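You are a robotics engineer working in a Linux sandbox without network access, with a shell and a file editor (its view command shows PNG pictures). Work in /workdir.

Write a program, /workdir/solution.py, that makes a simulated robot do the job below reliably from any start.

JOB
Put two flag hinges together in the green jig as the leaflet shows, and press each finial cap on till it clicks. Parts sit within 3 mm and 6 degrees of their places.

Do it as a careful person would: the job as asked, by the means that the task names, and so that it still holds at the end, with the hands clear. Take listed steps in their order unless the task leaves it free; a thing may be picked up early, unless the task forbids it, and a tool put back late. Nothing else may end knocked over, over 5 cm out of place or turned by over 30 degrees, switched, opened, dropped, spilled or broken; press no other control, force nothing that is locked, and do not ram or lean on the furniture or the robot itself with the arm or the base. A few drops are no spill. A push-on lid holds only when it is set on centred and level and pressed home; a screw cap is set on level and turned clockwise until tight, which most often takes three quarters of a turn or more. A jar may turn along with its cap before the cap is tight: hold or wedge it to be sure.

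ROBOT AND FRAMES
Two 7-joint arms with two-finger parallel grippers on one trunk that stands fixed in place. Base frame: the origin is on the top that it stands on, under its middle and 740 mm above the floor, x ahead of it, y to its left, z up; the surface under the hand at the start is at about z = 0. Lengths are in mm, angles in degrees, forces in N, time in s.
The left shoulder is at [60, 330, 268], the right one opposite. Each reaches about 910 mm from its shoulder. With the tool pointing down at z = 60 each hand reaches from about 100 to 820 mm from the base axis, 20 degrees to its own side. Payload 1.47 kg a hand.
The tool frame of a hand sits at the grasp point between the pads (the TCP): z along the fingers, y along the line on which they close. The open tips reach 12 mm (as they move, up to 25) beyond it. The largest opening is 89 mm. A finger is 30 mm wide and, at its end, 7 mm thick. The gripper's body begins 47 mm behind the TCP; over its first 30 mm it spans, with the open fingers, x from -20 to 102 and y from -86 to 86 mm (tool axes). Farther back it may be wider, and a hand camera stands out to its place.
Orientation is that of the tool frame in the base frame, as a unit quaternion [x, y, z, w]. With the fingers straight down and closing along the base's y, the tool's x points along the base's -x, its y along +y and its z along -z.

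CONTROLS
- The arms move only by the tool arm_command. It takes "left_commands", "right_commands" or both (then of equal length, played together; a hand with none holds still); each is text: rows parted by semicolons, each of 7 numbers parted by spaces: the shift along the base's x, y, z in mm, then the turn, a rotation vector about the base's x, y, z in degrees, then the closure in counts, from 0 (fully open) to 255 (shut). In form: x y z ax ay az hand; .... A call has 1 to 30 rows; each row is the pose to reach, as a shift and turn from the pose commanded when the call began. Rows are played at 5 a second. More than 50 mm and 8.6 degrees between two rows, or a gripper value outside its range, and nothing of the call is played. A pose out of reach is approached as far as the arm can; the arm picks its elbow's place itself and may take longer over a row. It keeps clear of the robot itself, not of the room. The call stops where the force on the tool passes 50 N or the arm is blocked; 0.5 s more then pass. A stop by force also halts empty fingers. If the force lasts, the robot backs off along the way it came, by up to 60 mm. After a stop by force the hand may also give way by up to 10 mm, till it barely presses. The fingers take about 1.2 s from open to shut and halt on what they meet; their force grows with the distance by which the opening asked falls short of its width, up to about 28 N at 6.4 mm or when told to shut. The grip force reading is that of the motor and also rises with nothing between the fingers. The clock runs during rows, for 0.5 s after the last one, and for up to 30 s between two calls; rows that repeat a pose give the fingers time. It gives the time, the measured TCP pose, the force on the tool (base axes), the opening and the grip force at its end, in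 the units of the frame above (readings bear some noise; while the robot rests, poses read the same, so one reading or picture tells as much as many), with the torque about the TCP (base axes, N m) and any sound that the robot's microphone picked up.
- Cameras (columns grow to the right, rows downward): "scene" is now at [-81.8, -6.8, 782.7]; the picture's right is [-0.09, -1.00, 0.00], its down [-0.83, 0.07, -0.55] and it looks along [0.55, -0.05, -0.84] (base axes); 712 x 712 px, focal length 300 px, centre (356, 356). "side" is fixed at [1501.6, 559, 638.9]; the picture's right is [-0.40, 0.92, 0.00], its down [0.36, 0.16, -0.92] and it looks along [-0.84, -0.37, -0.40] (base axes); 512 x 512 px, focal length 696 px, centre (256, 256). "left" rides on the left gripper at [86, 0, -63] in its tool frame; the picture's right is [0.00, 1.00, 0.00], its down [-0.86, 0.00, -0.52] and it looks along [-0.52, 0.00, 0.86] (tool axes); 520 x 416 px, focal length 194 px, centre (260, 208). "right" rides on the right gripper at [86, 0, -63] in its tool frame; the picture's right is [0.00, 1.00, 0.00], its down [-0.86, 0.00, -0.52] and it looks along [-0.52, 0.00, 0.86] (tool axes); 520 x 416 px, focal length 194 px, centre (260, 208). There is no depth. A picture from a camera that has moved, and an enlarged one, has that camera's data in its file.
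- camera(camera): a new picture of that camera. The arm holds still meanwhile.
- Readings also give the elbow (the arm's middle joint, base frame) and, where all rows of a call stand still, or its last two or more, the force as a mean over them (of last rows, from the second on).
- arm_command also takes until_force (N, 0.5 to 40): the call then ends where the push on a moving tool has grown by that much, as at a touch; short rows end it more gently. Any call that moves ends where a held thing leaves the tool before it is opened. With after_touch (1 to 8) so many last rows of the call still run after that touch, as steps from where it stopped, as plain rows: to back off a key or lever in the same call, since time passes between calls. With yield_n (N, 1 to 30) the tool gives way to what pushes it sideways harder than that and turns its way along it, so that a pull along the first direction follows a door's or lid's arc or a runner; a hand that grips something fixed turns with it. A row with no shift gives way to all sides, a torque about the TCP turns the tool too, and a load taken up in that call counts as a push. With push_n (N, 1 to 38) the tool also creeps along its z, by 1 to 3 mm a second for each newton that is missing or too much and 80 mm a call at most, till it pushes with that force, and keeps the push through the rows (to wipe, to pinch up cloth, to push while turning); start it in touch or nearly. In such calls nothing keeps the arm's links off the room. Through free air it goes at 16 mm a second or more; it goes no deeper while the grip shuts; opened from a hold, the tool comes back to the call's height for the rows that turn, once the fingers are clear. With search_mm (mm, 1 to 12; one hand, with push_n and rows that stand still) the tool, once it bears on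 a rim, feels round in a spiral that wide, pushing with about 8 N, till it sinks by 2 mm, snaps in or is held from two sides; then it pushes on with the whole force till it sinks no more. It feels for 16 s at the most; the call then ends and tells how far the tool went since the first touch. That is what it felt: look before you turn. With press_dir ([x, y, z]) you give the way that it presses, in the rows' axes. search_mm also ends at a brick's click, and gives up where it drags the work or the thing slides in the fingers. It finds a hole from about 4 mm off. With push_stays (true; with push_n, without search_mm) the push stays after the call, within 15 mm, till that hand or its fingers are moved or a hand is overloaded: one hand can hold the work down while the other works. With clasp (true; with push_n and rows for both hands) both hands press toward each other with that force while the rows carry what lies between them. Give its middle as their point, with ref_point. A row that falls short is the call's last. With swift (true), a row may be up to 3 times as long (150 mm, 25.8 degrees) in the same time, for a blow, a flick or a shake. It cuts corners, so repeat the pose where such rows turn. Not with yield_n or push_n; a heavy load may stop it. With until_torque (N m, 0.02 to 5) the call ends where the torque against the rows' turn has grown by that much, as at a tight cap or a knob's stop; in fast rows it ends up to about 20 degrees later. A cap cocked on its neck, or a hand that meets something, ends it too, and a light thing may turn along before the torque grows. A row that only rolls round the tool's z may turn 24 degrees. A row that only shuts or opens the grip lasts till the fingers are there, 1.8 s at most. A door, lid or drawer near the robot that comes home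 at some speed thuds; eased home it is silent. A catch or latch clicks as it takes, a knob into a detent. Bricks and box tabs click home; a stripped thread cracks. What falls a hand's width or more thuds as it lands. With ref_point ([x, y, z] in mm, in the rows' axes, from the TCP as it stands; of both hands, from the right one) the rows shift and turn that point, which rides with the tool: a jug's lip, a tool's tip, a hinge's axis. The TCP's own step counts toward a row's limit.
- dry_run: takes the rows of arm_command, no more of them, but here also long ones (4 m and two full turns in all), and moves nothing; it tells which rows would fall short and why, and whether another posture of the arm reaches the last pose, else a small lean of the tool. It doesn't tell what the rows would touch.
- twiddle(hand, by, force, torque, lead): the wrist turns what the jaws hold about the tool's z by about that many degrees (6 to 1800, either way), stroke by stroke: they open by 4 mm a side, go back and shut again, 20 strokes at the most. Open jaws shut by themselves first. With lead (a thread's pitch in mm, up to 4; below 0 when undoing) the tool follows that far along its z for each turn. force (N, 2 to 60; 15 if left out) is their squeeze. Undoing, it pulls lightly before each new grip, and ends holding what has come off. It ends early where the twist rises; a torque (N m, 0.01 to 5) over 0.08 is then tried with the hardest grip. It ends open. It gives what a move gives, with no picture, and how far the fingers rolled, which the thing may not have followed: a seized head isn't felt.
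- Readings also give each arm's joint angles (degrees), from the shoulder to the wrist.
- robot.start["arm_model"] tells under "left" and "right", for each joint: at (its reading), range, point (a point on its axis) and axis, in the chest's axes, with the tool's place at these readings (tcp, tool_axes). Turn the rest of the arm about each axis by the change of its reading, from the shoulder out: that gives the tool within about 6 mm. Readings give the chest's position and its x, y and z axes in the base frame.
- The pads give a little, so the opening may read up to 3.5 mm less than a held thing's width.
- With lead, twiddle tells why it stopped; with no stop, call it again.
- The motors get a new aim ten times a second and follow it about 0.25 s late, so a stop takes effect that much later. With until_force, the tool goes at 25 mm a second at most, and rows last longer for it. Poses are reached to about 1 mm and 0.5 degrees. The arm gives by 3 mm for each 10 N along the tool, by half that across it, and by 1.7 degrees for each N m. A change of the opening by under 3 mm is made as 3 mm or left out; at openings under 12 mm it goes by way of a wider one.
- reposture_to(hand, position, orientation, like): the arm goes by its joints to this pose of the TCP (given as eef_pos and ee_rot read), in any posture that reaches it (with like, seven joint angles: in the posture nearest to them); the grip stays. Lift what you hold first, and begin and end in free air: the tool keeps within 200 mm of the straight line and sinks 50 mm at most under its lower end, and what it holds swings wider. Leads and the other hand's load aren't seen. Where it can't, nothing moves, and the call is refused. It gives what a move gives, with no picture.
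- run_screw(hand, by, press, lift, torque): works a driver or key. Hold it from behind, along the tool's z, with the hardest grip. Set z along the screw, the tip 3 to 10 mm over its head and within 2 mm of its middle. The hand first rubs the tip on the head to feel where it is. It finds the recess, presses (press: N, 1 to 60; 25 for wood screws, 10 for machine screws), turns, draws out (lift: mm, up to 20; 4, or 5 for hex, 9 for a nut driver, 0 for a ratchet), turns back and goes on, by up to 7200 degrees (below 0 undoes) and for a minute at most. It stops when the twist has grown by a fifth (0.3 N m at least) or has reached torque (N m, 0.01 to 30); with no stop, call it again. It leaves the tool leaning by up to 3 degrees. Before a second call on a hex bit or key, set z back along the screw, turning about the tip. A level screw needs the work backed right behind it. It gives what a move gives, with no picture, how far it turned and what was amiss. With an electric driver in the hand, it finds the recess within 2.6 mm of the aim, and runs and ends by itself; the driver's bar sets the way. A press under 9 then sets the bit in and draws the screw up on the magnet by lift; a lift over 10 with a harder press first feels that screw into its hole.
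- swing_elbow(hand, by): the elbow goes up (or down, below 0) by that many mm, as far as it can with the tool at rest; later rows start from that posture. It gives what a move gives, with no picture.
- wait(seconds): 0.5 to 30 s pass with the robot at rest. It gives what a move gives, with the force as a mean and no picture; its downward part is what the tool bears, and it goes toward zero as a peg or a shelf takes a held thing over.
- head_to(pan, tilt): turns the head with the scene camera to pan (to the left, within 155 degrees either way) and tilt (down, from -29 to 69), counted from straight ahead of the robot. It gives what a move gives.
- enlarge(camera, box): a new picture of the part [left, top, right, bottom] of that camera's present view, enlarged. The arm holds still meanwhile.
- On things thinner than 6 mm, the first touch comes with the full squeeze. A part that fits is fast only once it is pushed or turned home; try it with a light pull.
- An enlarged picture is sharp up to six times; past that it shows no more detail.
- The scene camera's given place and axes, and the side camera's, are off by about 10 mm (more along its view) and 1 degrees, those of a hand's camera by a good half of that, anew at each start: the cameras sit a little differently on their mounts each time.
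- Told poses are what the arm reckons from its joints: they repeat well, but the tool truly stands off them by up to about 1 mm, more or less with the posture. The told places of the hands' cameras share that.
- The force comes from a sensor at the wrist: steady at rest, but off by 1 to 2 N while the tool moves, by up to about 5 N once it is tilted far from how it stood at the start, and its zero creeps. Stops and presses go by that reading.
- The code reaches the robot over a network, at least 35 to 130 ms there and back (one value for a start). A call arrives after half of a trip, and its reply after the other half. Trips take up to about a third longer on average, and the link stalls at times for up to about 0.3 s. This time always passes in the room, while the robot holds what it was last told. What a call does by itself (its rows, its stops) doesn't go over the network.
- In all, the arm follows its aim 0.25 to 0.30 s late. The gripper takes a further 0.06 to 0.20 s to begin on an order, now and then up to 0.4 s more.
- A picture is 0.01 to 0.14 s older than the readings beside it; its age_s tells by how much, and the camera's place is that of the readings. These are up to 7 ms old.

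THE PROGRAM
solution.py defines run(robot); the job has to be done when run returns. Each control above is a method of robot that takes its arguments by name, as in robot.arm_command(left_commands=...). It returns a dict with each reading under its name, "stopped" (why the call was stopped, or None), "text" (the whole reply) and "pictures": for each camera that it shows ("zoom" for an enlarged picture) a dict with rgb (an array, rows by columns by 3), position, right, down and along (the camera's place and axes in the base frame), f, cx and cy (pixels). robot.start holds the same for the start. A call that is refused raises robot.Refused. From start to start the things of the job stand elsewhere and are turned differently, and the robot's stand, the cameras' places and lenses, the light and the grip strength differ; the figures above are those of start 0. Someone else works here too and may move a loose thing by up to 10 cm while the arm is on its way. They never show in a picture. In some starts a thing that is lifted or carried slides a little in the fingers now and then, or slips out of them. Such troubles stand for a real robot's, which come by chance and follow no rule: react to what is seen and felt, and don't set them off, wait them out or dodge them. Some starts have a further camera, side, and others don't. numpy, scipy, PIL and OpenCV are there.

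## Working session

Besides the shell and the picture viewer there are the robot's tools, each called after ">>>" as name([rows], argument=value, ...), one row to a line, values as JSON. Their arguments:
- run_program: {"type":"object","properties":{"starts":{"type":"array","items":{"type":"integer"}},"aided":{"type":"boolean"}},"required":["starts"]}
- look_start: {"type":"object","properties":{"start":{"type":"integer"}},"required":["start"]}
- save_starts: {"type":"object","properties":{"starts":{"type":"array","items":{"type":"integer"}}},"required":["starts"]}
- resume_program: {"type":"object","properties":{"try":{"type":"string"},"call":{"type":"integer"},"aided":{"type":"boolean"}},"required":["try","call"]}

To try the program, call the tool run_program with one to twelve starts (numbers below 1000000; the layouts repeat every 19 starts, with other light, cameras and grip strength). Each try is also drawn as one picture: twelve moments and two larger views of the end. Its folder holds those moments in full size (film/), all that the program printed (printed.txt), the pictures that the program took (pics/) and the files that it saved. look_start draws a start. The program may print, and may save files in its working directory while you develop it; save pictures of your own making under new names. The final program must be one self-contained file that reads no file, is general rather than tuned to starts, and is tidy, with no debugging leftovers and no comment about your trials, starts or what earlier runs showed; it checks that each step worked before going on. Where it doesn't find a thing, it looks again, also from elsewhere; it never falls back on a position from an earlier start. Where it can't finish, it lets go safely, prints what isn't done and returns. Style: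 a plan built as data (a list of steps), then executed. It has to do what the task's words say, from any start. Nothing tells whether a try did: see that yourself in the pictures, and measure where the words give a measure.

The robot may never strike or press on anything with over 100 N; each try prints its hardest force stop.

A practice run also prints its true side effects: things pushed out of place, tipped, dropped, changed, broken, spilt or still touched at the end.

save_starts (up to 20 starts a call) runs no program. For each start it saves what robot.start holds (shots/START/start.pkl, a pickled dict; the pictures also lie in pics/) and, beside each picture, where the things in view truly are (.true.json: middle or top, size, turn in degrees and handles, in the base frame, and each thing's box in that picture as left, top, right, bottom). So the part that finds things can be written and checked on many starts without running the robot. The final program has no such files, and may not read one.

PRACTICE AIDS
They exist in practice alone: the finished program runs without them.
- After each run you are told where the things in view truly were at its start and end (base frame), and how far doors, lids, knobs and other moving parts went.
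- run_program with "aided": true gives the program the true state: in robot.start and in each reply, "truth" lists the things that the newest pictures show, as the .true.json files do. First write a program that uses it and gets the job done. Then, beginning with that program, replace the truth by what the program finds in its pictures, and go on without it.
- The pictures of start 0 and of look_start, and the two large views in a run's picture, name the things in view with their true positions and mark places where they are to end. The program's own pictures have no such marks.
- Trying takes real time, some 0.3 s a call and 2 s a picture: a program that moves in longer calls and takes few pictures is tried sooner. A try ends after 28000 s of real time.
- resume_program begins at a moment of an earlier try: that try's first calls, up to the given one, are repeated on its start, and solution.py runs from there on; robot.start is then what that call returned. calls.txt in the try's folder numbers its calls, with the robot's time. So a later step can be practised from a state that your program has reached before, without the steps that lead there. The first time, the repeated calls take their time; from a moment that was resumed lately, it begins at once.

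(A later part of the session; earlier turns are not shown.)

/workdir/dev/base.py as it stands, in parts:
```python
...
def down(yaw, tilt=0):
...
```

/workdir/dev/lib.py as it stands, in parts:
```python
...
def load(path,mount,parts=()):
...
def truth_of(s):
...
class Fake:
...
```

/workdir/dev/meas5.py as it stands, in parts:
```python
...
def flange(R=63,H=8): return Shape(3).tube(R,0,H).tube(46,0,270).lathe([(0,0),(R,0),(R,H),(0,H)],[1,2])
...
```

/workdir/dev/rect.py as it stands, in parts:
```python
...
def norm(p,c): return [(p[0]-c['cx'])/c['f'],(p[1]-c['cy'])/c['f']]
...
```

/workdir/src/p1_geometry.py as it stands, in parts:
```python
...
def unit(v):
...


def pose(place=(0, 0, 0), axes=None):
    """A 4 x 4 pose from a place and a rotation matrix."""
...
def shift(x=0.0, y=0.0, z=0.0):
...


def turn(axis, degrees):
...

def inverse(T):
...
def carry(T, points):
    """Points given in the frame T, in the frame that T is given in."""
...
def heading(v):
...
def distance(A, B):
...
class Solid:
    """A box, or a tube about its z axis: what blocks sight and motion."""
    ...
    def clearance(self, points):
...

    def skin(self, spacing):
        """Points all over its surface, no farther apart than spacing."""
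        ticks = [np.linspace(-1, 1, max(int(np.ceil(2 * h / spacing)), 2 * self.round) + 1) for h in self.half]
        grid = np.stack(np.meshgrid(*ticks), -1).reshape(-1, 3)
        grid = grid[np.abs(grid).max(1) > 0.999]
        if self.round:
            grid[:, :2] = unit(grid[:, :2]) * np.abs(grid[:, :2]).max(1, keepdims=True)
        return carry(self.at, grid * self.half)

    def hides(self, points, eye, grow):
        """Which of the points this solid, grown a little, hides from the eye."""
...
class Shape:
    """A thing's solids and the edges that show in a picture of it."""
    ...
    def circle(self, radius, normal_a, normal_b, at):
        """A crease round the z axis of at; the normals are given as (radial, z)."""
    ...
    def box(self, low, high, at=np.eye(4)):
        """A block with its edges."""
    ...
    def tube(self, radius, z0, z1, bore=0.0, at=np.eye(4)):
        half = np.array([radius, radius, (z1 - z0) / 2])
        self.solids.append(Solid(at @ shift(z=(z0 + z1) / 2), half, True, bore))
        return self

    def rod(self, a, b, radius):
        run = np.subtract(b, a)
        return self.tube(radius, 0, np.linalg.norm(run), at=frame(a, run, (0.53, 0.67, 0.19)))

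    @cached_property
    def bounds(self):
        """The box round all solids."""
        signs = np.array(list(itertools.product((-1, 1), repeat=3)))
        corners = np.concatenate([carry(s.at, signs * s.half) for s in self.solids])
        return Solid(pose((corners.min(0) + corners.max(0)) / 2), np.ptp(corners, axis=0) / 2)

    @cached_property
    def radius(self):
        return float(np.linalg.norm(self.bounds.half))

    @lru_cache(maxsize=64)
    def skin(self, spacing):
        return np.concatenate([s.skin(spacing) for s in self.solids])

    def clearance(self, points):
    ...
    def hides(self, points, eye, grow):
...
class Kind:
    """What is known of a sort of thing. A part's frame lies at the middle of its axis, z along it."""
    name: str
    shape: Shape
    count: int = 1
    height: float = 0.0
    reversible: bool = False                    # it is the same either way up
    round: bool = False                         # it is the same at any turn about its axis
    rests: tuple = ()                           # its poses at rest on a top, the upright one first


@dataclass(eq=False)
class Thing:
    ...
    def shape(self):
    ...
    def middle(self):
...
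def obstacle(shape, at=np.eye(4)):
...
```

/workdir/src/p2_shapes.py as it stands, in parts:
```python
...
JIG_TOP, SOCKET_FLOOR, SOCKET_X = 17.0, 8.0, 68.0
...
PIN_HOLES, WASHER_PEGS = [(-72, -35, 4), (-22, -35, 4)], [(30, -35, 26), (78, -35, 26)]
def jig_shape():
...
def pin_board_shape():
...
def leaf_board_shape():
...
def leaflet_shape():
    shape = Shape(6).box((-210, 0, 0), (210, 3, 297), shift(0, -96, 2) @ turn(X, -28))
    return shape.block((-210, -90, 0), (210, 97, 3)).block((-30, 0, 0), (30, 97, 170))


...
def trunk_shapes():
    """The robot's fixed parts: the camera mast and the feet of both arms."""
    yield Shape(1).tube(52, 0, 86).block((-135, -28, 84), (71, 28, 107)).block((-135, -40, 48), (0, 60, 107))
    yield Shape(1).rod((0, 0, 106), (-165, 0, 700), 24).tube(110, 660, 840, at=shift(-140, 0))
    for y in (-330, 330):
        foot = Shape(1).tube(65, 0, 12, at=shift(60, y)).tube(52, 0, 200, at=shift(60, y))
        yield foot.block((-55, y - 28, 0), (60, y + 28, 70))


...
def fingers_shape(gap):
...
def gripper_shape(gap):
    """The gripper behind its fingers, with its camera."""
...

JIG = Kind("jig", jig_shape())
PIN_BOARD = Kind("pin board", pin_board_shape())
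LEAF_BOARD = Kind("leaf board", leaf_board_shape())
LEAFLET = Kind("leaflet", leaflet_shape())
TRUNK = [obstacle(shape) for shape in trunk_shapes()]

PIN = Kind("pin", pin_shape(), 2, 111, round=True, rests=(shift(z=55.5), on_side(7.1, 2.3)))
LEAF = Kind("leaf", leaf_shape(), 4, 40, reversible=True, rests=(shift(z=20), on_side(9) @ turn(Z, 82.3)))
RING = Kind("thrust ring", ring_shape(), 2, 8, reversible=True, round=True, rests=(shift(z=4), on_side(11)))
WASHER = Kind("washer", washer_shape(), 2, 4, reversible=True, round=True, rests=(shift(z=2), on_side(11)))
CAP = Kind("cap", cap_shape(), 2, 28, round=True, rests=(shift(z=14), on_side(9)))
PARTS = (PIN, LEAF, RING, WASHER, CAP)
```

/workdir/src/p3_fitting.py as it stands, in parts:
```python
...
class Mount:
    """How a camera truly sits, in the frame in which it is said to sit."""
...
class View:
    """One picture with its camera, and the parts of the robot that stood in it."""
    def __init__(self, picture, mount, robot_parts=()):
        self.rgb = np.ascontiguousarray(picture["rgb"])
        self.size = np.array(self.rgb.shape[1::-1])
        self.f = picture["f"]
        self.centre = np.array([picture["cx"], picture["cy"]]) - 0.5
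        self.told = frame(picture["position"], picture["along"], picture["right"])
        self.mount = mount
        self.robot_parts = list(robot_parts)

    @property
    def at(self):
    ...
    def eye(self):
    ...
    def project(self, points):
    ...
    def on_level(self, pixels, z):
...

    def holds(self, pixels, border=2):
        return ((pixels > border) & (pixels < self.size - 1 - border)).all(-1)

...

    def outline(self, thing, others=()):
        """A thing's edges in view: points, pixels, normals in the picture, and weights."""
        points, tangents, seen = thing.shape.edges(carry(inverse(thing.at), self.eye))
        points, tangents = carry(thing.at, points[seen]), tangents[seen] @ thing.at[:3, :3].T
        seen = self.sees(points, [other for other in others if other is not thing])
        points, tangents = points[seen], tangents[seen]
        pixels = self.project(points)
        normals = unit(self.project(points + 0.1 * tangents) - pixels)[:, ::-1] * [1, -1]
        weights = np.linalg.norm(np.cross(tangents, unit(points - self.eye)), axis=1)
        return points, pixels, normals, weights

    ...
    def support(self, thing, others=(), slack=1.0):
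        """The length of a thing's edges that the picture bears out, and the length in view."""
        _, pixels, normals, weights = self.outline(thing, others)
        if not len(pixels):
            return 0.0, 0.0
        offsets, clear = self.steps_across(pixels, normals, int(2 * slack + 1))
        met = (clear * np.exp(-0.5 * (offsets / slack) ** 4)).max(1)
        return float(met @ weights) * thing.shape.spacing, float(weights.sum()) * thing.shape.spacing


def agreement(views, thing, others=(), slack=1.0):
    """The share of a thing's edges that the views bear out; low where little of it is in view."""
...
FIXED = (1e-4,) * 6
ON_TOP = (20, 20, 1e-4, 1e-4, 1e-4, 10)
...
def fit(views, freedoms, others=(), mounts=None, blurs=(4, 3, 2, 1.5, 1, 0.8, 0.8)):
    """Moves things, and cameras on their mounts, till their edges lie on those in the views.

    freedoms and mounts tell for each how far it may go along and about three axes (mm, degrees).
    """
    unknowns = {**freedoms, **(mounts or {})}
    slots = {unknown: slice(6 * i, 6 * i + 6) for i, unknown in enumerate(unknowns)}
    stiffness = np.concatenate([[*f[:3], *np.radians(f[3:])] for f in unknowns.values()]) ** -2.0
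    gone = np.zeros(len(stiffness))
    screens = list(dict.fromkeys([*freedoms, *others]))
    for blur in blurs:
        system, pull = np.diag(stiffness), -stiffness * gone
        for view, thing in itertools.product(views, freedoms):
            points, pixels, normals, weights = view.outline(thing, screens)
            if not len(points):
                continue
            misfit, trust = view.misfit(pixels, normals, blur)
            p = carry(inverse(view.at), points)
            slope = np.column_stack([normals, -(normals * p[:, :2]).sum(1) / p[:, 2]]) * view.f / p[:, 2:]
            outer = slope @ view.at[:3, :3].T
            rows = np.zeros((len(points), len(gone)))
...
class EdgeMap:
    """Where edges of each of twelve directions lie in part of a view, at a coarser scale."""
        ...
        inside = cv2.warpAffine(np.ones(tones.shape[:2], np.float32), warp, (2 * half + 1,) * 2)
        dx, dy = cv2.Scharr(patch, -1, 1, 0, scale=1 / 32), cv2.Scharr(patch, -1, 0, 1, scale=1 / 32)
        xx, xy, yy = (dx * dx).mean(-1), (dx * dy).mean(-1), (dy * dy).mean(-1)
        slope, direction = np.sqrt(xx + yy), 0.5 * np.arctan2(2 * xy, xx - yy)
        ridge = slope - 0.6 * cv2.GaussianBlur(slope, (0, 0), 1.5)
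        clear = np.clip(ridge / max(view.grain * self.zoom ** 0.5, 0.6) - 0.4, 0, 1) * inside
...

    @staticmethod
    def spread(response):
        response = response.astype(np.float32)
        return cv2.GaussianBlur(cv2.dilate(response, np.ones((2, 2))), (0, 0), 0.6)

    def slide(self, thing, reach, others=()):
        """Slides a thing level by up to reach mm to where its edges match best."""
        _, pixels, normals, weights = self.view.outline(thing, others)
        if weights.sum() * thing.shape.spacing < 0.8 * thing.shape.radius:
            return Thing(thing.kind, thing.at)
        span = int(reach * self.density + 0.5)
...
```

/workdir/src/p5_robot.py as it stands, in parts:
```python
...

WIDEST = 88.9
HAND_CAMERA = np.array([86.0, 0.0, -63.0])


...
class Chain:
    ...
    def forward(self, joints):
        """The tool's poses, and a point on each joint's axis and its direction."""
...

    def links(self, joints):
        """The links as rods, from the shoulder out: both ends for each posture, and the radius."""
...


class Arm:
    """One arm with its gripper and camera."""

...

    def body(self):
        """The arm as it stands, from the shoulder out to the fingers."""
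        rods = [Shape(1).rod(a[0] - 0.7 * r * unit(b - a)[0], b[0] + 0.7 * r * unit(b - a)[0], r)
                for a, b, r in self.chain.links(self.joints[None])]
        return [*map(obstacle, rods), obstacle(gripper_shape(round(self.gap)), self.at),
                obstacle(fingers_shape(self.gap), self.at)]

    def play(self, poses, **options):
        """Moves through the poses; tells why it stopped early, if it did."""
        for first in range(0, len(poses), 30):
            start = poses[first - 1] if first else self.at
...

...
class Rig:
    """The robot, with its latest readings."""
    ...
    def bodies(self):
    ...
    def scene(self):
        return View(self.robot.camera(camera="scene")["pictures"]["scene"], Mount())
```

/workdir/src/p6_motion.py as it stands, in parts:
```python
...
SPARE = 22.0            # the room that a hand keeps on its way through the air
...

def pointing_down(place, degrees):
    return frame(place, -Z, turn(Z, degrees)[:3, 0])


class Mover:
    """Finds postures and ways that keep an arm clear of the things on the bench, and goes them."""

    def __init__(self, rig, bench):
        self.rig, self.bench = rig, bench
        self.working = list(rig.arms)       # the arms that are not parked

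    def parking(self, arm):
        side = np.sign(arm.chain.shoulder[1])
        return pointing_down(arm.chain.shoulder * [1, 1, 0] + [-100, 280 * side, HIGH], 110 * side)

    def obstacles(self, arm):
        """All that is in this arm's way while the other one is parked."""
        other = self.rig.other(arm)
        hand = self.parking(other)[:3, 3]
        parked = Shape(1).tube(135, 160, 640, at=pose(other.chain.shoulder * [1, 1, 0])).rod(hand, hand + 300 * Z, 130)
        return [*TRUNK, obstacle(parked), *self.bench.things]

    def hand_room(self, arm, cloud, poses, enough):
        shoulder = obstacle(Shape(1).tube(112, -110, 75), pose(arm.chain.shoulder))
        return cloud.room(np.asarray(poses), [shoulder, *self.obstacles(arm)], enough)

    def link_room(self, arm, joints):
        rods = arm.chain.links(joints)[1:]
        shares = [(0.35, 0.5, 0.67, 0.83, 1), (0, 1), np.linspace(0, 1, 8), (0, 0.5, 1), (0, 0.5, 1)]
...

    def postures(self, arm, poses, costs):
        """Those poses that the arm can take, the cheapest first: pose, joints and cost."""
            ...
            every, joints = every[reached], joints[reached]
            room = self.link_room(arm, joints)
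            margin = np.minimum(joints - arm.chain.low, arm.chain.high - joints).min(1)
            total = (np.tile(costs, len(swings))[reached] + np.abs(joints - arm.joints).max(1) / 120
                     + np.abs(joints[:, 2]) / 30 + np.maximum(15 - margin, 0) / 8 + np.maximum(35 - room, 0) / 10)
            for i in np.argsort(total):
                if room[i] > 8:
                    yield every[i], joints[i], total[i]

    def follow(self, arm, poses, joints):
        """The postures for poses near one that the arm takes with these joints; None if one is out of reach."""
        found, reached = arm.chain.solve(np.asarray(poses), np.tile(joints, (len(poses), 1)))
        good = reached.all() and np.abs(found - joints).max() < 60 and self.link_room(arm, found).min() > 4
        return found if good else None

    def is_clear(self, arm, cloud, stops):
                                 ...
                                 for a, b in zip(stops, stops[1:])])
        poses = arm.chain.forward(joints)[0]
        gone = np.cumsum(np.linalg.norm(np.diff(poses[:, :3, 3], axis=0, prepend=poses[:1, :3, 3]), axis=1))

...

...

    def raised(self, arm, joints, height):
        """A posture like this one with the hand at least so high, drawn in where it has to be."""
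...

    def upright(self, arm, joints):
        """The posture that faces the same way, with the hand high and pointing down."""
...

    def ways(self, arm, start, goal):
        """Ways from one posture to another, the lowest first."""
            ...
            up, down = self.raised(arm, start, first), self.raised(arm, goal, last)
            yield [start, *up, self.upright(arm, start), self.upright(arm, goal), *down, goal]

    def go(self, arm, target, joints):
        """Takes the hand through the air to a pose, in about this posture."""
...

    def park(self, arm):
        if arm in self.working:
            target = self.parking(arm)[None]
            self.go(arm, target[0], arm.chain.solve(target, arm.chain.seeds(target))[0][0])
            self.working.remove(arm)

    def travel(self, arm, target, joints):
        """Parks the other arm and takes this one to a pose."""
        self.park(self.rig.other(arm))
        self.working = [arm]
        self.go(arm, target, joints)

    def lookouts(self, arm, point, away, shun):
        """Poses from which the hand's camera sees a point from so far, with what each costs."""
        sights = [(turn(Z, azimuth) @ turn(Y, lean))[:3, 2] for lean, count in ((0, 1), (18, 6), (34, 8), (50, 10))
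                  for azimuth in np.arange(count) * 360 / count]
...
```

View /workdir/dev/v.png

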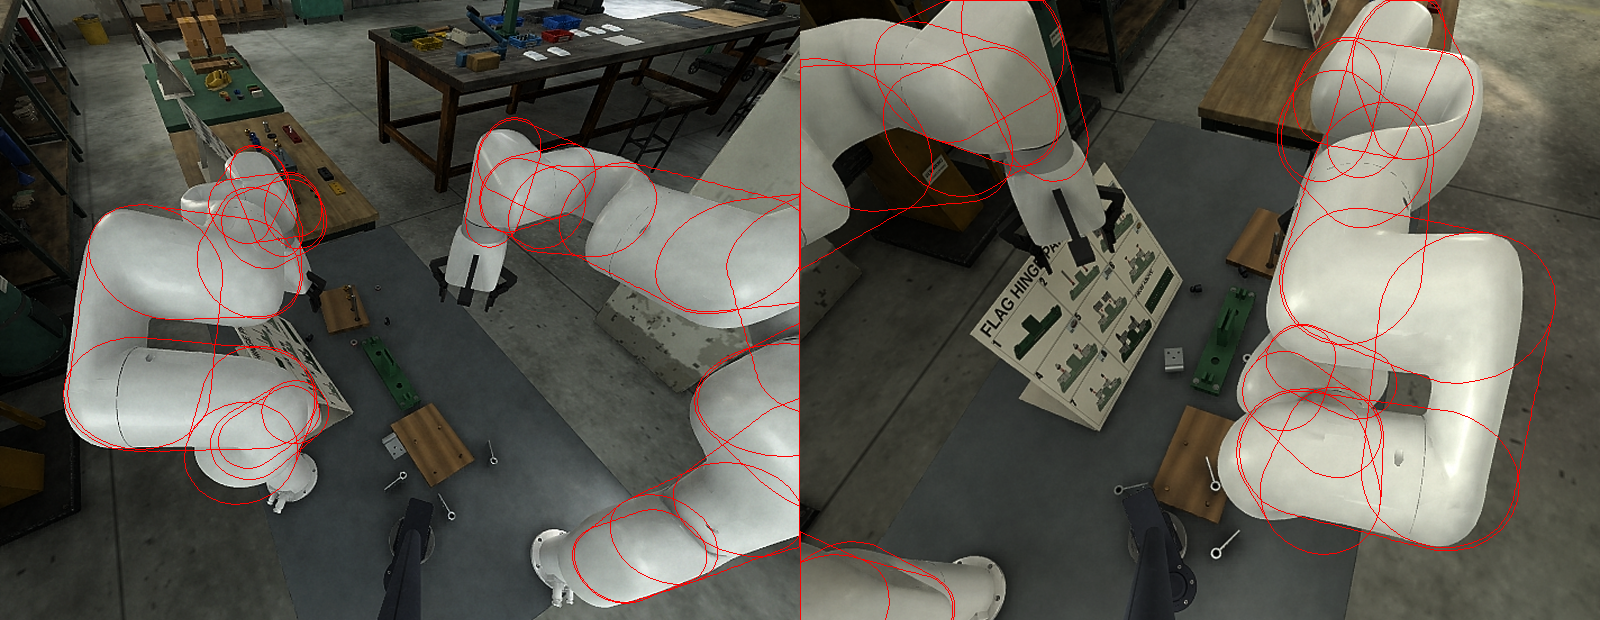

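```bash
cd /workdir && python3 - <<'E'
s=open('src/p5_robot.py').read()
a=s.index('    def links(self, joints):');b=s.index('class Arm:')
s=s[:a]+'''    def spine(self, joints):
        """Points along the middle of the links' housings, from the shoulder to the flange."""
        tool, points, axes = self.forward(joints)
        _, shoulder, upper, elbow, _, wrist, _ = points.transpose(1, 0, 2)
        across = axes.transpose(1, 0, 2) * self.axes[0, 2]
        up, back = unit(upper - shoulder), -tool[:, :3, 2]
        fore = axes[:, 4] * np.sign(((elbow - wrist) * axes[:, 4]).sum(1, keepdims=True))
        return np.array([
            shoulder + 70 * across[1], shoulder + 70 * across[1] + 120 * up, shoulder + 160 * up, shoulder + 270 * up,
            elbow + 15 * across[3], elbow - 75 * across[3], wrist + 260 * fore - 70 * across[3], wrist + 235 * fore,
            wrist + 110 * fore, wrist + 65 * fore + 38 * across[5], wrist + 38 * across[5], wrist - 22 * across[5],
            tool[:, :3, 3] + 250 * back, tool[:, :3, 3] + 170 * back])


'''+s[b:]
a=s.index('    def body(self):');b=s.index('    def play(')
s=s[:a]+'''    def body(self):
        """The arm as it stands, from the shoulder out to the fingers."""
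        spine, links = self.chain.spine(self.joints[None])[:, 0], Shape(1)
        for a, b in zip(spine, spine[1:]):
            beyond = 0.6 * LINK_RADIUS * unit(b - a)
            links.rod(a - beyond, b + beyond, LINK_RADIUS)
        return [obstacle(links), obstacle(gripper_shape(round(self.gap)), self.at),
                obstacle(fingers_shape(self.gap), self.at)]

'''+s[b:]
s=s.replace("WIDEST = 88.9\n","WIDEST = 88.9\nLINK_RADIUS = 48.0\n")
s=s.replace('["scene"], Mount())','["scene"], Mount(), self.bodies())')
open('src/p5_robot.py','w').write(s)

s=open('src/p2_shapes.py').read()
s=s.replace("foot = Shape(1).tube(65, 0, 12, at=shift(60, y)).tube(52, 0, 200, at=shift(60, y))","foot = Shape(1).tube(65, 0, 12, at=shift(60, y)).tube(48, 0, 190, at=shift(60, y))")
s=s.replace("yield Shape(1).rod((0, 0, 106), (-165, 0, 700), 24).tube(110, 660, 840, at=shift(-140, 0))","yield Shape(1).rod((0, 0, 106), (-165, 0, 700), 24)")
s=s.replace('''JIG = Kind("jig", jig_shape())
PIN_BOARD = Kind("pin board", pin_board_shape())
LEAF_BOARD = Kind("leaf board", leaf_board_shape())
LEAFLET = Kind("leaflet", leaflet_shape())
''','''GREEN, WOOD, LIGHT = (-2.4, 4, -1.6), (2.5, 0, -2.5), (1.2, 1.2, 1.2)
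JIG = Kind("jig", jig_shape(), tint=GREEN)
PIN_BOARD = Kind("pin board", pin_board_shape(), tint=WOOD)
LEAF_BOARD = Kind("leaf board", leaf_board_shape(), tint=WOOD)
LEAFLET = Kind("leaflet", leaflet_shape(), tint=LIGHT)
''').replace("for shape in trunk_shapes()]\n","for shape in trunk_shapes()]\nHEAD = obstacle(Shape(1).tube(110, 660, 840), shift(-140, 0))\n")
s=s.replace("Shape(6).box((-210, 0, 0), (210, 3, 297), shift(0, -96, 2) @ turn(X, -28))","Shape(6).box((-210, 0, -3), (210, 297, 0), shift(0, -96, 2) @ turn(X, 62))")
s=s.replace('''PIN = Kind("pin"''','''PIN = Kind("pin"''').replace("PARTS = (PIN, LEAF, RING, WASHER, CAP)\n",'''PARTS = (PIN, LEAF, RING, WASHER, CAP)

# Where a part stands in a hole or hangs on a peg, and not on a top.
NESTS = {(PIN_BOARD, PIN): [(x, y, z + PIN.height / 2) for x, y, z in PIN_HOLES],
         (PIN_BOARD, WASHER): [(x, y, z + WASHER.height / 2) for x, y, z in WASHER_PEGS],
         (JIG, PIN): [(x, 0, SOCKET_FLOOR + PIN.height / 2) for x in (-SOCKET_X, SOCKET_X)]}
''')
open('src/p2_shapes.py','w').write(s)

s=open('src/p1_geometry.py').read()
s=s.replace("the upright one first\n","the upright one first\n    tint: tuple = ()                            # weights of log red, green, blue by which it stands out\n")
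a=s.index('    @cached_property\n    def bounds');b=s.index('    @cached_property\n    def radius')
s=s[:a]+'''    @cached_property
    def bounds(self):
        """The box round all solids."""
        corners = np.concatenate([solid.corners for solid in self.solids])
        return Solid(pose((corners.min(0) + corners.max(0)) / 2), np.ptp(corners, axis=0) / 2)

'''+s[b:]
s=s.replace('''    def skin(self, spacing):
        """Points all over''','''    @cached_property
    def corners(self):
        count, reach = (16, 1.0) if self.round else (4, np.sqrt(2))
        angles = np.pi / 4 + 2 * np.pi * np.arange(count) / count
        return carry(self.at, self.half * [(reach * np.cos(a), reach * np.sin(a), z) for a in angles for z in (-1, 1)])

    def skin(self, spacing):
        """Points all over''')
open('src/p1_geometry.py','w').write(s)

s=open('src/p3_fitting.py').read()
a=s.index('    def holds(self');b=s.index('    def outline(')
s=s[:a]+'''    def silhouette(self, things):
        """The pixels that these things cover."""
        covered = np.zeros(self.size[::-1], np.uint8)
        for thing in things:
            for solid in thing.shape.solids:
                corners = carry(thing.at, solid.corners)
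                corners = corners[(corners - self.eye) @ self.at[:3, 2] > 12]
                if len(corners) > 2:
                    cv2.fillConvexPoly(covered, cv2.convexHull(self.project(corners).round().astype(np.int32)), 1)
        return covered

    @cached_property
    def free(self):
        """The pixels that lie neither on the robot nor on the picture's border."""
        return np.pad(self.silhouette(self.robot_parts)[3:-3, 3:-3] == 0, 3)

    def sample(self, image, points):
        columns, rows = np.moveaxis(np.clip(self.project(points).round(), 0, self.size - 1).astype(int), -1, 0)
        return image[rows, columns]

    def sees(self, points, others=()):
        seen = self.sample(self.free, points)
        for other in others:
            seen[seen] = ~other.hides(points[seen], self.eye)
        return seen

    def screens(self, thing, others):
        """Those of the others that may hide some of a thing."""
        sight = thing.middle - self.eye
        return [other for other in others if other is not thing and np.linalg.norm(
            np.cross(unit(sight), other.middle - self.eye)) < other.shape.radius + thing.shape.radius]

'''+s[b:]
s=s.replace("seen = self.sees(points, [other for other in others if other is not thing])","seen = self.sees(points, others)")
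s=s.replace("_, pixels, normals, weights = self.outline(thing, others)\n        if not len(pixels):\n            return 0.0, 0.0","_, pixels, normals, weights = self.outline(thing, self.screens(thing, others))\n        if not len(pixels):\n            return 0.0, 0.0")
s=s.replace("    screens = list(dict.fromkeys([*freedoms, *others]))\n","    sights = [(view, thing, view.screens(thing, others)) for view in views for thing in freedoms]\n").replace("for view, thing in itertools.product(views, freedoms):","for view, thing, screens in sights:")
open('src/p3_fitting.py','w').write(s)

s=open('src/p6_motion.py').read()
a=s.index('def pointing_down');b=s.index('    def postures(')
s=s[:a]+'''class Mover:
    """Finds postures and ways that keep an arm clear of the things on the bench, and goes them."""

    def __init__(self, rig, bench):
        self.rig, self.bench = rig, bench
        self.working = list(rig.arms)                           # the arms that are not parked
        self.parked = {arm: arm.body() for arm in rig.arms}     # each arm where it rests
        self.shoulders = [obstacle(Shape(1).tube(118, -55, 60).tube(70, -110, 0), pose(arm.chain.shoulder))
                          for arm in rig.arms]

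    def obstacles(self, arm):
        """All that is in this arm's way while the other one is parked."""
        return [*TRUNK, HEAD, *self.parked[self.rig.other(arm)], *self.bench.things]

    def hand_room(self, arm, cloud, poses, enough):
        return cloud.room(np.asarray(poses), [*self.shoulders, *self.obstacles(arm)], enough)

    def link_room(self, arm, joints):
        """The room round beads all along the arm, for each posture."""
        spine = arm.chain.spine(joints)
        beads = np.concatenate([spine[:1], *(spine[:-1] + np.diff(spine, axis=0) * k / 3 for k in (1, 2, 3))])
        return np.minimum(clearance(beads, self.obstacles(arm), 100), 100).T - LINK_RADIUS

'''+s[b:]
s=s.replace("room = self.link_room(arm, joints)\n","room = self.link_room(arm, joints).min(1)\n").replace("if room[i] > 8:","if room[i] > 14:").replace("self.link_room(arm, found).min() > 4","self.link_room(arm, found).min() > 10")
a=s.index('        poses = arm.chain.forward(joints)[0]\n        gone');b=s.index('    def raised(')
s=s[:a]+'''        room = self.link_room(arm, joints)
        if (room < np.minimum(np.minimum(room[0], room[-1]) - 2, SPARE)).any():
            return False
        poses = arm.chain.forward(joints)[0]
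        gone = np.cumsum(np.linalg.norm(np.diff(poses[:, :3, 3], axis=0, prepend=poses[:1, :3, 3]), axis=1))
        room = self.hand_room(arm, cloud, poses, SPARE + 10)
        first, last = (min(0.7 * end, end - 1) for end in room[[0, -1]])
        return (room >= np.minimum(np.minimum(first + 0.1 * gone, last + 0.1 * (gone[-1] - gone)), SPARE)).all()

'''+s[b:]
a=s.index('    def upright(');b=s.index('    def ways(')
s=s[:a]+'''    @staticmethod
    def facing(arm, joints):
        return heading(arm.chain.forward(joints[None])[1][0, 5] - arm.chain.shoulder)

    @staticmethod
    def upright(arm, facing, roll):
        """The posture that faces this way with the hand high, drawn in and pointing down."""
        return np.array([np.clip(facing, -160, 160) * arm.chain.axes[0, 2], -34, 0, 111, 0, 103, roll])

'''+s[b:]
s=s.replace("            yield [start, *up, self.upright(arm, start), self.upright(arm, goal), *down, goal]","            yield [start, *up, *(self.upright(arm, self.facing(arm, q), q[6]) for q in (start, goal)), *down, goal]")
a=s.index('    def park(');b=s.index('    def travel(')
s=s[:a]+'''    def park(self, arm):
        """Rests an arm high up, turned as far to its own side as there is room."""
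        if arm not in self.working:
            return
        needed = min(self.link_room(arm, arm.joints[None]).min(), SPARE)
        for facing in np.sign(arm.chain.shoulder[1]) * np.array([100, 75, 50, 30, 10, -10]):
            joints = self.upright(arm, facing, np.clip(arm.joints[6], -90, 90))
            with suppress(Trouble):
                if self.link_room(arm, joints[None]).min() >= needed:
                    self.go(arm, arm.chain.forward(joints[None])[0][0], joints)
                    break
        self.working.remove(arm)
        self.parked[arm] = arm.body()

'''+s[b:]
open('src/p6_motion.py','w').write(s)
E
cat > src/p4_finding.py <<'E'


# ---------------------------------------------------------------- finding things in pictures

def level_poses(places):
    """Poses on the table for rows of x, y and heading."""
    poses = np.tile(np.eye(4), (len(places), 1, 1))
    poses[:, :2, 3] = places[:, :2]
    poses[:, :3, :3] = Rotation.from_rotvec(places[:, 2:] * Z, degrees=True).as_matrix()
    return poses


def contrast(views, kind, places, inset):
    """How well a fixture's tint ends just where its face would end, for rows of x, y and heading."""
    face = kind.shape.solids[0]
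    rim = [((s, side, 1), side * Y) for side in (-1, 1) for s in (-0.8, -0.4, 0, 0.4, 0.8)]
    rim += [((side, s, 1), side * X) for side in (-1, 1) for s in (-0.6, 0, 0.6)]
    pairs = carry(face.at, [[face.half * point + way * inset * out for point, out in rim] for way in (-1, 1)])
    poses = level_poses(places)
    inner, outer = pairs[:, None] @ poses[:, :3, :3].transpose(0, 2, 1) + poses[:, None, :3, 3]
    total, count = 0.0, 0.0
    for view in views:
        tint = cv2.GaussianBlur(np.log(view.rgb + 8.0) @ kind.tint, (0, 0), 0.1 * inset + 0.3)
        seen = view.sample(view.free, inner) & view.sample(view.free, outer)
        total = total + seen * np.clip(view.sample(tint, inner) - view.sample(tint, outer), -0.5, 1)
        count = count + seen
    return (total / np.maximum(count, 1)).sum(1) / np.maximum((count > 0).sum(1), 0.8 * len(rim))


def grid(*ticks):
    return np.stack(np.meshgrid(*ticks), -1).reshape(-1, len(ticks)).astype(float)


def locate(views, kind, middle, reach):
    """The likeliest places of a fixture within reach of a point, the best first."""
    ticks = np.arange(-reach, reach + 1, 28)
    places = grid(ticks, ticks, np.arange(0, 360 if kind is LEAFLET else 180, 12))
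    places = places[np.hypot(places[:, 0], places[:, 1]) <= reach] + [*middle[:2], 0]
    places = places[np.argsort(-contrast(views, kind, places, 22))[:3000]]
    found = []
    while len(places) and len(found) < 12:
        best = places[0]
        places = places[(np.abs(places - best) > [45, 45, 20]).any(1)]
        for step, inset in ((7, 12), (3, 6), (1.5, 4)):
            near = best + grid(*[np.arange(-4, 5) * step] * 3) * [1, 1, 0.3]
            scores = contrast(views, kind, near, inset)
            best = near[scores > scores.max() - 0.01].mean(0)
        score = np.mean([contrast(views, kind, best[None], inset)[0] for inset in (5, 10, 20)])
        found.append(Thing(kind, level_poses(best[None])[0], score))
    return sorted(found, key=lambda thing: -thing.score)


def merit(views, thing, others):
    """The length of a thing's edges that the views bear out, less most of the length that they lack."""
    met, shown = np.sum([view.support(thing, others) for view in views], 0)
    return met - 0.8 * (shown - met)


@lru_cache(maxsize=None)
def attitudes(kind):
    """The ways in which a part may stand, lie or lean on a top, each with its middle over the origin."""
    poses = list(kind.rests)
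    if kind.round and kind is not PIN:
        poses += [turn(Y, lean) for lean in ((30, 60) if kind.reversible else (45, 68, 108))]
    found = []
    for at in poses:
        points = carry(at, kind.shape.skin(4))
        at = pose(-Thing(kind, at).middle * [1, 1, 0] - points[:, 2].min() * Z) @ at
        count = 1 if kind.round and at[2, 2] > 0.99 else int(1.25 * kind.shape.radius)
        found += [turn(Z, 360 * i / count) @ at for i in range(count)]
    return found


def looks_like(view, part):
    """Whether a part has its colour: a washer is brass, a cap black, the rest steel."""
    points = view.outline(part)[0]
    shades = np.log(view.rgb + 8.0)
    inside = shades[(view.silhouette([part]) > 0) & view.free]
    if not len(points) or not len(inside):
        return False
    brass = np.percentile(inside[:, 1] - inside[:, 2], 55)
    light = np.percentile(inside.mean(1), 70) - np.median(shades.mean(-1)[view.free])
    return (brass > 0.42) == (part.kind is WASHER) and (light < 0.0 if part.kind is CAP else light > -0.35)


class Bench:
    """What is known of the things on the table."""

    def __init__(self):
        self.things = []
        self.mounted = {}       # seat -> the part that sits there

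    def all(self, *kinds):
        return [thing for thing in self.things if thing.kind in kinds]

    def loose(self, *kinds):
        return [part for part in self.all(*kinds) if part not in self.mounted.values()]

    def missing(self):
        return [kind for kind in PARTS if len(self.all(kind)) < kind.count]

    @property
    def jig(self):
        return self.all(JIG)[0]

    @property
    def tops(self):
        return self.all(JIG, PIN_BOARD, LEAF_BOARD)

    def nests(self, kind):
        return [carry(top.at, nest) for top in self.tops for nest in NESTS.get((top.kind, kind), ())]

    def settle(self, part, eye):
        """Moves a part along the line of sight to where it rests on what lies beneath it."""
        ray = unit(part.middle - eye)
        for nest in self.nests(part.kind):
            if part.at[2, 2] > 0.98 and np.linalg.norm(np.cross(nest - part.middle, ray)) < 4:
                part.at = pose(ray * (nest - part.middle)[2] / ray[2]) @ part.at
                return
        depths = np.arange(-40, 40, 0.5)
        points = carry(part.at, part.shape.skin(8)) + depths[:, None, None] * ray
        sunk = clearance(points, self.tops, 1).min(1) < -1.5
        part.at = pose(ray * (depths[np.argmax(sunk) if sunk.any() else -1] + 1.75 / ray[2])) @ part.at

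    def strays(self, view):
        """Points on the bench at which the picture shows edges that nothing known accounts for."""
        scale = view.scale(view.on_level(view.size / 2, 10))
        tones = cv2.GaussianBlur(view.tones, (0, 0), max(0.45 * scale, 0.6))
        slope = np.sqrt(sum((cv2.Scharr(tones, -1, *way, scale=1 / 32) ** 2).mean(-1) for way in ((1, 0), (0, 1))))
        known = view.silhouette([thing for thing in self.things if thing not in self.tops]) | ~view.free
        for top in self.tops:
            for pixel in view.outline(top)[1].round().astype(int):
                cv2.circle(known, tuple(pixel), int(scale), 1, -1)
        known = cv2.dilate(known, np.ones((2 * int(2 * scale + 1) + 1,) * 2))
        edges = (slope * scale > max(4.0, 2.5 * view.grain)) & (known == 0)
        crowd = cv2.GaussianBlur(edges.astype(np.float32), (0, 0), 7 * scale)
        rows, columns = np.nonzero((crowd > 0.07) & (crowd == cv2.dilate(crowd, np.ones((int(30 * scale),) * 2))))
        return view.on_level(np.column_stack([columns, rows]), 15)

    def recognise(self, view, point, kinds):
        """The part that best explains the picture round a point, or None."""
        edge_map = EdgeMap(view, point, 135, 1.1)
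        others = [thing for thing in self.things if thing.clearance(point[None])[0] < 120]
        candidates = []
        for kind in kinds:
            guesses = [Thing(kind, at) for at in attitudes(kind)]
            for guess in guesses:
                guess.at = pose(view.on_level(view.project(point), guess.middle[2]) * [1, 1, 0]) @ guess.at
            matches = [edge_map.slide(guess, 0.9 * kind.shape.radius) for guess in guesses]
            candidates += sorted(matches, key=lambda match: -match.score)[:3]
            candidates += [edge_map.slide(Thing(kind, pose(nest)), 3) for nest in self.nests(kind)
                           if np.linalg.norm((nest - point)[:2]) < 50]
        for part in candidates:
            self.settle(part, view.eye)
            fit([view], {part: ON_TOP}, others, blurs=(2, 1.2, 0.8))
        candidates = [part for part in candidates if looks_like(view, part) and not self.overlaps(part)]
        if not candidates:
            return None
        best = max(candidates, key=lambda part: merit([view], part, others))
        best.score = agreement([view], best, others)
        return best

    def overlaps(self, part):
        points = carry(part.at, part.shape.skin(4))
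        points = part.middle + 0.8 * (points - part.middle)
        return any((other.clearance(points) < 0).mean() > 0.15 for other in self.all(*PARTS, LEAFLET) if other is not part)
E
cat >> dev/lib.py <<'E'
def calib(V,rig):
    for arm in rig.arms:
        vs=[v for v in V.values() if v.arm is arm and not v.whole][:4]; fr={}
        for v in vs: v.told=inverse(v.tool)@v.told; v.robot_parts=[]
        for bl in((8,6,4,3),(2,1.5),(1,1)):
            for g in (vs[0].gap,vs[2].gap):
                fit([v for v in vs if v.gap==g],{obstacle(fingers_shape(g)):FIXED},mounts={arm.mount:(.3,.3,.3,.2,.2,.2) if bl[0]<3 else (4,4,4,1,1,1)},blurs=bl)
        for v in vs: del V[v.n]
def true_things(V):
    T={}
    for v in V.values():
        for t in v.truth or (): T[(t['name'],*np.round(np.array(t['centre'])/4))]=t
    return list(T.values())
E
cat > dev/e_fix.py <<'E'
exec(open('/workdir/dev/lib.py').read())
for s in range(39):
    st=pickle.load(open(f'/workdir/shots/{s}/start.pkl','rb')); rig=Rig(Fake(st)); t0=time.time()
    V=[View(st['pictures'][c],Mount(),rig.bodies()) for c in('scene','left','right')]
    J=locate(V,JIG,np.array([250,0]),600); L=locate(V,LEAFLET,J[0].middle,520)
    t=[t for t in truth_of(s) if 'hinge pair' in t['name']][0]
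    nxt=lambda A:max([a.score for a in A if distance(a.at,A[0].at)>60]+[0])
    print(s,'jig',J[0].at[:2,3].round(),'%.2f %.2f'%(J[0].score,nxt(J)),'leaflet',(L[0].at[:2,3]-t['centre'][:2]).round(),round((heading(L[0].at[:,0])-t['yaw']+180)%360-180),'%.2f %.2f'%(L[0].score,nxt(L)),'%.1fs'%(time.time()-t0))
E
python3 dev/e_fix.py
```

```text
0 jig [498.  23.] 0.73 0.41 leaflet [ 6. -8.] 2 0.75 0.54 3.1s
1 jig [431. 208.] 0.65 0.33 leaflet [-18.  -3.] 1 0.50 0.43 3.0s
2 jig [272. 298.] 0.83 0.44 leaflet [ 3. -4.] 0 0.83 0.51 2.9s
3 jig [331. 302.] 0.65 0.30 leaflet [ 18. -18.] 3 0.73 0.51 3.1s
4 jig [ 272. -302.] 0.66 0.37 leaflet [13.  8.] 0 0.69 0.52 3.1s
5 jig [ 337. -299.] 0.61 0.31 leaflet [ 90. -25.] 17 0.55 0.53 2.9s
6 jig [ 336. -222.] 0.77 0.46 leaflet [14.  4.] 2 0.62 0.51 2.9s
7 jig [ 345. -310.] 0.64 0.41 leaflet [  23. -170.] -83 0.51 0.45 2.8s
8 jig [496.  18.] 0.75 0.38 leaflet [-5.  5.] 0 0.69 0.46 3.0s
9 jig [334. 295.] 0.74 0.39 leaflet [ 3. -6.] -2 0.74 0.49 2.9s
10 jig [278. 297.] 0.79 0.40 leaflet [ 4. -3.] 1 0.89 0.50 2.7s
11 jig [ 329. -288.] 0.62 0.32 leaflet [1. 1.] 0 0.49 0.45 2.7s
12 jig [333. 299.] 0.72 0.33 leaflet [ 23. -18.] 4 0.60 0.45 2.9s
13 jig [237. 252.] 0.71 0.42 leaflet [-3.  6.] 7 0.60 0.42 3.2s
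14 jig [276. 306.] 0.75 0.44 leaflet [ 7. -4.] -2 0.71 0.49 3.0s
15 jig [375. 266.] 0.82 0.36 leaflet [ 3. -3.] 0 0.72 0.56 2.8s
16 jig [329. 298.] 0.66 0.31 leaflet [0. 4.] 0 0.77 0.50 2.8s
17 jig [434. 205.] 0.70 0.34 leaflet [-122. -167.] 12 0.41 0.37 2.8s
18 jig [228. 256.] 0.86 0.48 leaflet [  3. -14.] 3 0.56 0.54 3.0s
19 jig [496.  24.] 0.78 0.43 leaflet [-2. -0.] -1 0.89 0.50 2.7s
20 jig [433. 197.] 0.82 0.46 leaflet [-10.  -2.] 0 0.62 0.45 2.6s
21 jig [277. 299.] 0.82 0.43 leaflet [-0.  1.] 0 0.87 0.66 2.8s
22 jig [328. 300.] 0.73 0.34 leaflet [-14.   0.] 0 0.70 0.54 2.9s
23 jig [ 280. -305.] 0.69 0.35 leaflet [ 1. -0.] 0 0.63 0.45 2.9s
24 jig [ 344. -294.] 0.74 0.40 leaflet [11. 14.] -1 0.68 0.46 3.0s
25 jig [ 340. -220.] 0.75 0.40 leaflet [-2.  7.] 0 0.57 0.49 2.8s
26 jig [ 336. -304.] 0.79 0.44 leaflet [7. 6.] 0 0.61 0.50 2.9s
27 jig [492.  25.] 0.63 0.31 leaflet [-22.   4.] 1 0.52 0.44 2.8s
28 jig [331. 286.] 0.74 0.40 leaflet [111. -12.] -25 0.64 0.61 2.9s
29 jig [272. 301.] 0.83 0.46 leaflet [ 2. -2.] 0 0.88 0.52 2.9s
30 jig [ 328. -296.] 0.77 0.41 leaflet [1. 3.] -1 0.61 0.48 2.8s
31 jig [331. 308.] 0.54 0.26 leaflet [30. -4.] 2 0.63 0.50 2.7s
32 jig [222. 255.] 0.77 0.49 leaflet [ 12. -16.] 0 0.62 0.53 2.8s
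33 jig [281. 300.] 0.74 0.39 leaflet [12. -5.] -1 0.74 0.48 2.7s
34 jig [358. 275.] 0.67 0.28 leaflet [-3.  4.] -2 0.68 0.48 2.8s
35 jig [335. 304.] 0.69 0.38 leaflet [ 11. -14.] 0 0.68 0.51 2.8s
36 jig [447. 209.] 0.70 0.40 leaflet [ 3. 20.] 3 0.56 0.53 2.9s
37 jig [237. 257.] 0.50 0.32 leaflet [-1. -6.] 1 0.69 0.43 2.9s
38 jig [502.  25.] 0.62 0.34 leaflet [  6. -19.] 5 0.54 0.52 2.9s
```

```bash
cd /workdir && python3 - <<'E'
s=open('src/p4_finding.py').read()
a=s.index('def contrast(');b=s.index('def merit(')
s=s[:a]+'''def grid(*ticks):
    return np.stack(np.meshgrid(*ticks), -1).reshape(-1, len(ticks)).astype(float)


def contrast(views, kind, places, inset):
    """How well a fixture's tint ends just where its face would end, for rows of x, y and heading."""
    face = kind.shape.solids[0]
    rim = [((s, side, 1), side * Y) for side in (-1, 1) for s in (-0.8, -0.4, 0, 0.4, 0.8)]
    rim += [((side, s, 1), side * X) for side in (-1, 1) for s in (-0.6, 0, 0.6)]
    pairs = carry(face.at, [[face.half * point + way * inset * out for point, out in rim] for way in (-1, 1)])
    poses = level_poses(places)
    inner, outer = pairs[:, None] @ poses[:, :3, :3].transpose(0, 2, 1) + poses[:, None, :3, 3]
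    steps = np.array([view.sample(view.tinted(kind.tint), inner) - view.sample(view.tinted(kind.tint), outer)
                      for view in views])
    count = np.isfinite(steps).sum(0)
    steps = np.nansum(np.clip(steps, -0.5, 1), 0) / np.maximum(count, 1)
    return steps.sum(1) / np.maximum((count > 0).sum(1), 0.7 * len(rim))


def drawings(views, places):
    """The share of the leaflet's nine panels that would show some green, for rows of x, y and heading."""
    panels = grid((-135, 0, 135), (-110, -25, 60), (1,))[:, None] + grid((-36, -12, 12, 36), (-18, 0, 18), (0,))
    poses = level_poses(places) @ LEAFLET.shape.solids[0].at
    points = panels @ poses[:, None, :3, :3].transpose(0, 1, 3, 2) + poses[:, None, None, :3, 3]
    green, seen = False, False
    for view in views:
        tint = view.sample(view.tinted(GREEN) - np.nanmedian(view.tinted(GREEN)), points)
        light = view.sample(view.tinted(LIGHT) - np.nanmedian(view.tinted(LIGHT)), points)
        green = green | ((tint > 0.25).any(-1) & (light > 0.7).any(-1))
        seen = seen | np.isfinite(tint).all(-1)
    return green.sum(1) / np.maximum((seen | green).sum(1), 6)


def locate(views, kind, middle, reach):
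    """The likeliest places of a fixture within reach of a point, the best first."""
    def scores(places, insets):
        outline = np.mean([contrast(views, kind, places, inset) for inset in insets], 0)
        return 0.6 * outline + 0.4 * drawings(views, places) if kind is LEAFLET else outline

    ticks = np.arange(-reach, reach + 1, 28)
    places = grid(ticks, ticks, np.arange(0, 360 if kind is LEAFLET else 180, 12))
    places = places[np.hypot(places[:, 0], places[:, 1]) <= reach] + [*middle[:2], 0]
    places = places[np.argsort(-contrast(views, kind, places, 22))[:2000]]
    places = places[np.argsort(-scores(places, (22,)))]
    found = []
    while len(places) and len(found) < 10:
        best = places[0]
        places = places[(np.abs(places - best) > [45, 45, 20]).any(1)]
        for step, inset in ((8, 14), (4, 7), (1.5, 4)):
            near = best + grid(*[np.arange(-4, 5) * step] * 3) * [1, 1, 0.3]
            near_scores = contrast(views, kind, near, inset)
            best = near[near_scores > near_scores.max() - 0.01].mean(0)
        found.append(Thing(kind, level_poses(best[None])[0], scores(best[None], (6, 12, 20))[0]))
    return sorted(found, key=lambda thing: -thing.score)


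'''+s[b:]
open('src/p4_finding.py','w').write(s)
s=open('src/p3_fitting.py').read()
s=s.replace("        self.robot_parts = list(robot_parts)\n","        self.robot_parts = list(robot_parts)\n        self.tints = {}\n")
s=s.replace('''    def sample(self''','''    def tinted(self, tint):
        """How much of a tint each free pixel has."""
        if tint not in self.tints:
            shades = cv2.GaussianBlur(np.log(self.rgb + 8.0) @ tint, (0, 0), 0.9)
            self.tints[tint] = np.where(self.free, shades, np.nan).astype(np.float32)
        return self.tints[tint]

    def sample(self''')
open('src/p3_fitting.py','w').write(s)
E
python3 dev/e_fix.py | sed 's/jig \[.*\] \(.*\) leaflet/\1 L/' | paste - - | cut -c1-150
```

```text
0 0.77 0.43 L [ 6. -9.] 2 0.87 0.65 0.8s	1 0.65 0.34 L [ -43. -149.] 132 0.57 0.54 0.8s
2 0.82 0.45 L [ 4. -3.] -1 0.90 0.54 0.8s	3 0.68 0.38 L [ 18. -18.] 3 0.85 0.67 0.8s
4 0.65 0.37 L [14.  5.] 0 0.82 0.69 0.8s	5 0.64 0.32 L [11. 16.] -2 0.69 0.57 0.8s
6 0.80 0.48 L [15.  5.] 1 0.78 0.59 0.8s	7 0.68 0.37 L [-72. 103.] 34 0.61 0.61 0.8s
8 0.77 0.39 L [-7.  6.] -1 0.84 0.60 0.8s	9 0.78 0.37 L [ 4. -6.] -1 0.83 0.65 0.8s
10 0.81 0.45 L [ 4. -3.] 1 0.94 0.63 0.8s	11 0.65 0.35 L [-1. -0.] -1 0.68 0.65 0.8s
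12 0.76 0.33 L [-9. -5.] 1 0.83 0.53 0.8s	13 0.70 0.41 L [21.  6.] 17 0.71 0.65 0.8s
14 0.74 0.42 L [ 8. -4.] -1 0.83 0.61 0.8s	15 0.83 0.38 L [ 4. -2.] 0 0.84 0.68 0.8s
16 0.65 0.32 L [0. 3.] 0 0.88 0.51 0.8s	17 0.73 0.37 L [1. 3.] 0 0.72 0.60 0.8s
18 0.84 0.52 L [33. -4.] -1 0.74 0.58 0.8s	19 0.80 0.43 L [-1.  0.] -1 0.95 0.60 0.8s
20 0.83 0.35 L [-10.  -3.] 1 0.72 0.52 0.8s	21 0.82 0.39 L [-0.  0.] 0 0.93 0.57 0.8s
22 0.74 0.37 L [-14.   1.] -1 0.79 0.56 0.7s	23 0.70 0.37 L [0. 0.] 0 0.74 0.67 0.8s
24 0.77 0.40 L [12. 15.] -2 0.79 0.65 0.8s	25 0.76 0.44 L [-2.  7.] 0 0.74 0.61 0.8s
26 0.81 0.46 L [7. 6.] 0 0.74 0.61 0.8s	27 0.64 0.31 L [-17.   3.] 1 0.69 0.61 0.7s
28 0.75 0.38 L [  0. -11.] -1 0.78 0.76 0.8s	29 0.82 0.46 L [ 2. -2.] -1 0.92 0.66 0.8s
30 0.82 0.43 L [2. 2.] -1 0.79 0.63 0.8s	31 0.58 0.26 L [-14.   6.] 23 0.67 0.66 0.8s
32 0.79 0.49 L [ 10. -17.] 0 0.79 0.59 0.8s	33 0.78 0.44 L [10. -4.] -1 0.86 0.57 0.8s
34 0.67 0.29 L [-2.  3.] -1 0.76 0.64 0.8s	35 0.72 0.39 L [ 10. -14.] 0 0.83 0.63 0.8s
36 0.73 0.38 L [-36.  31.] -20 0.69 0.54 0.7s	37 0.53 0.33 L [ 1. -1.] 0 0.83 0.62 0.7s
38 0.63 0.37 L [  9. -19.] 5 0.73 0.63 0.7s	
```

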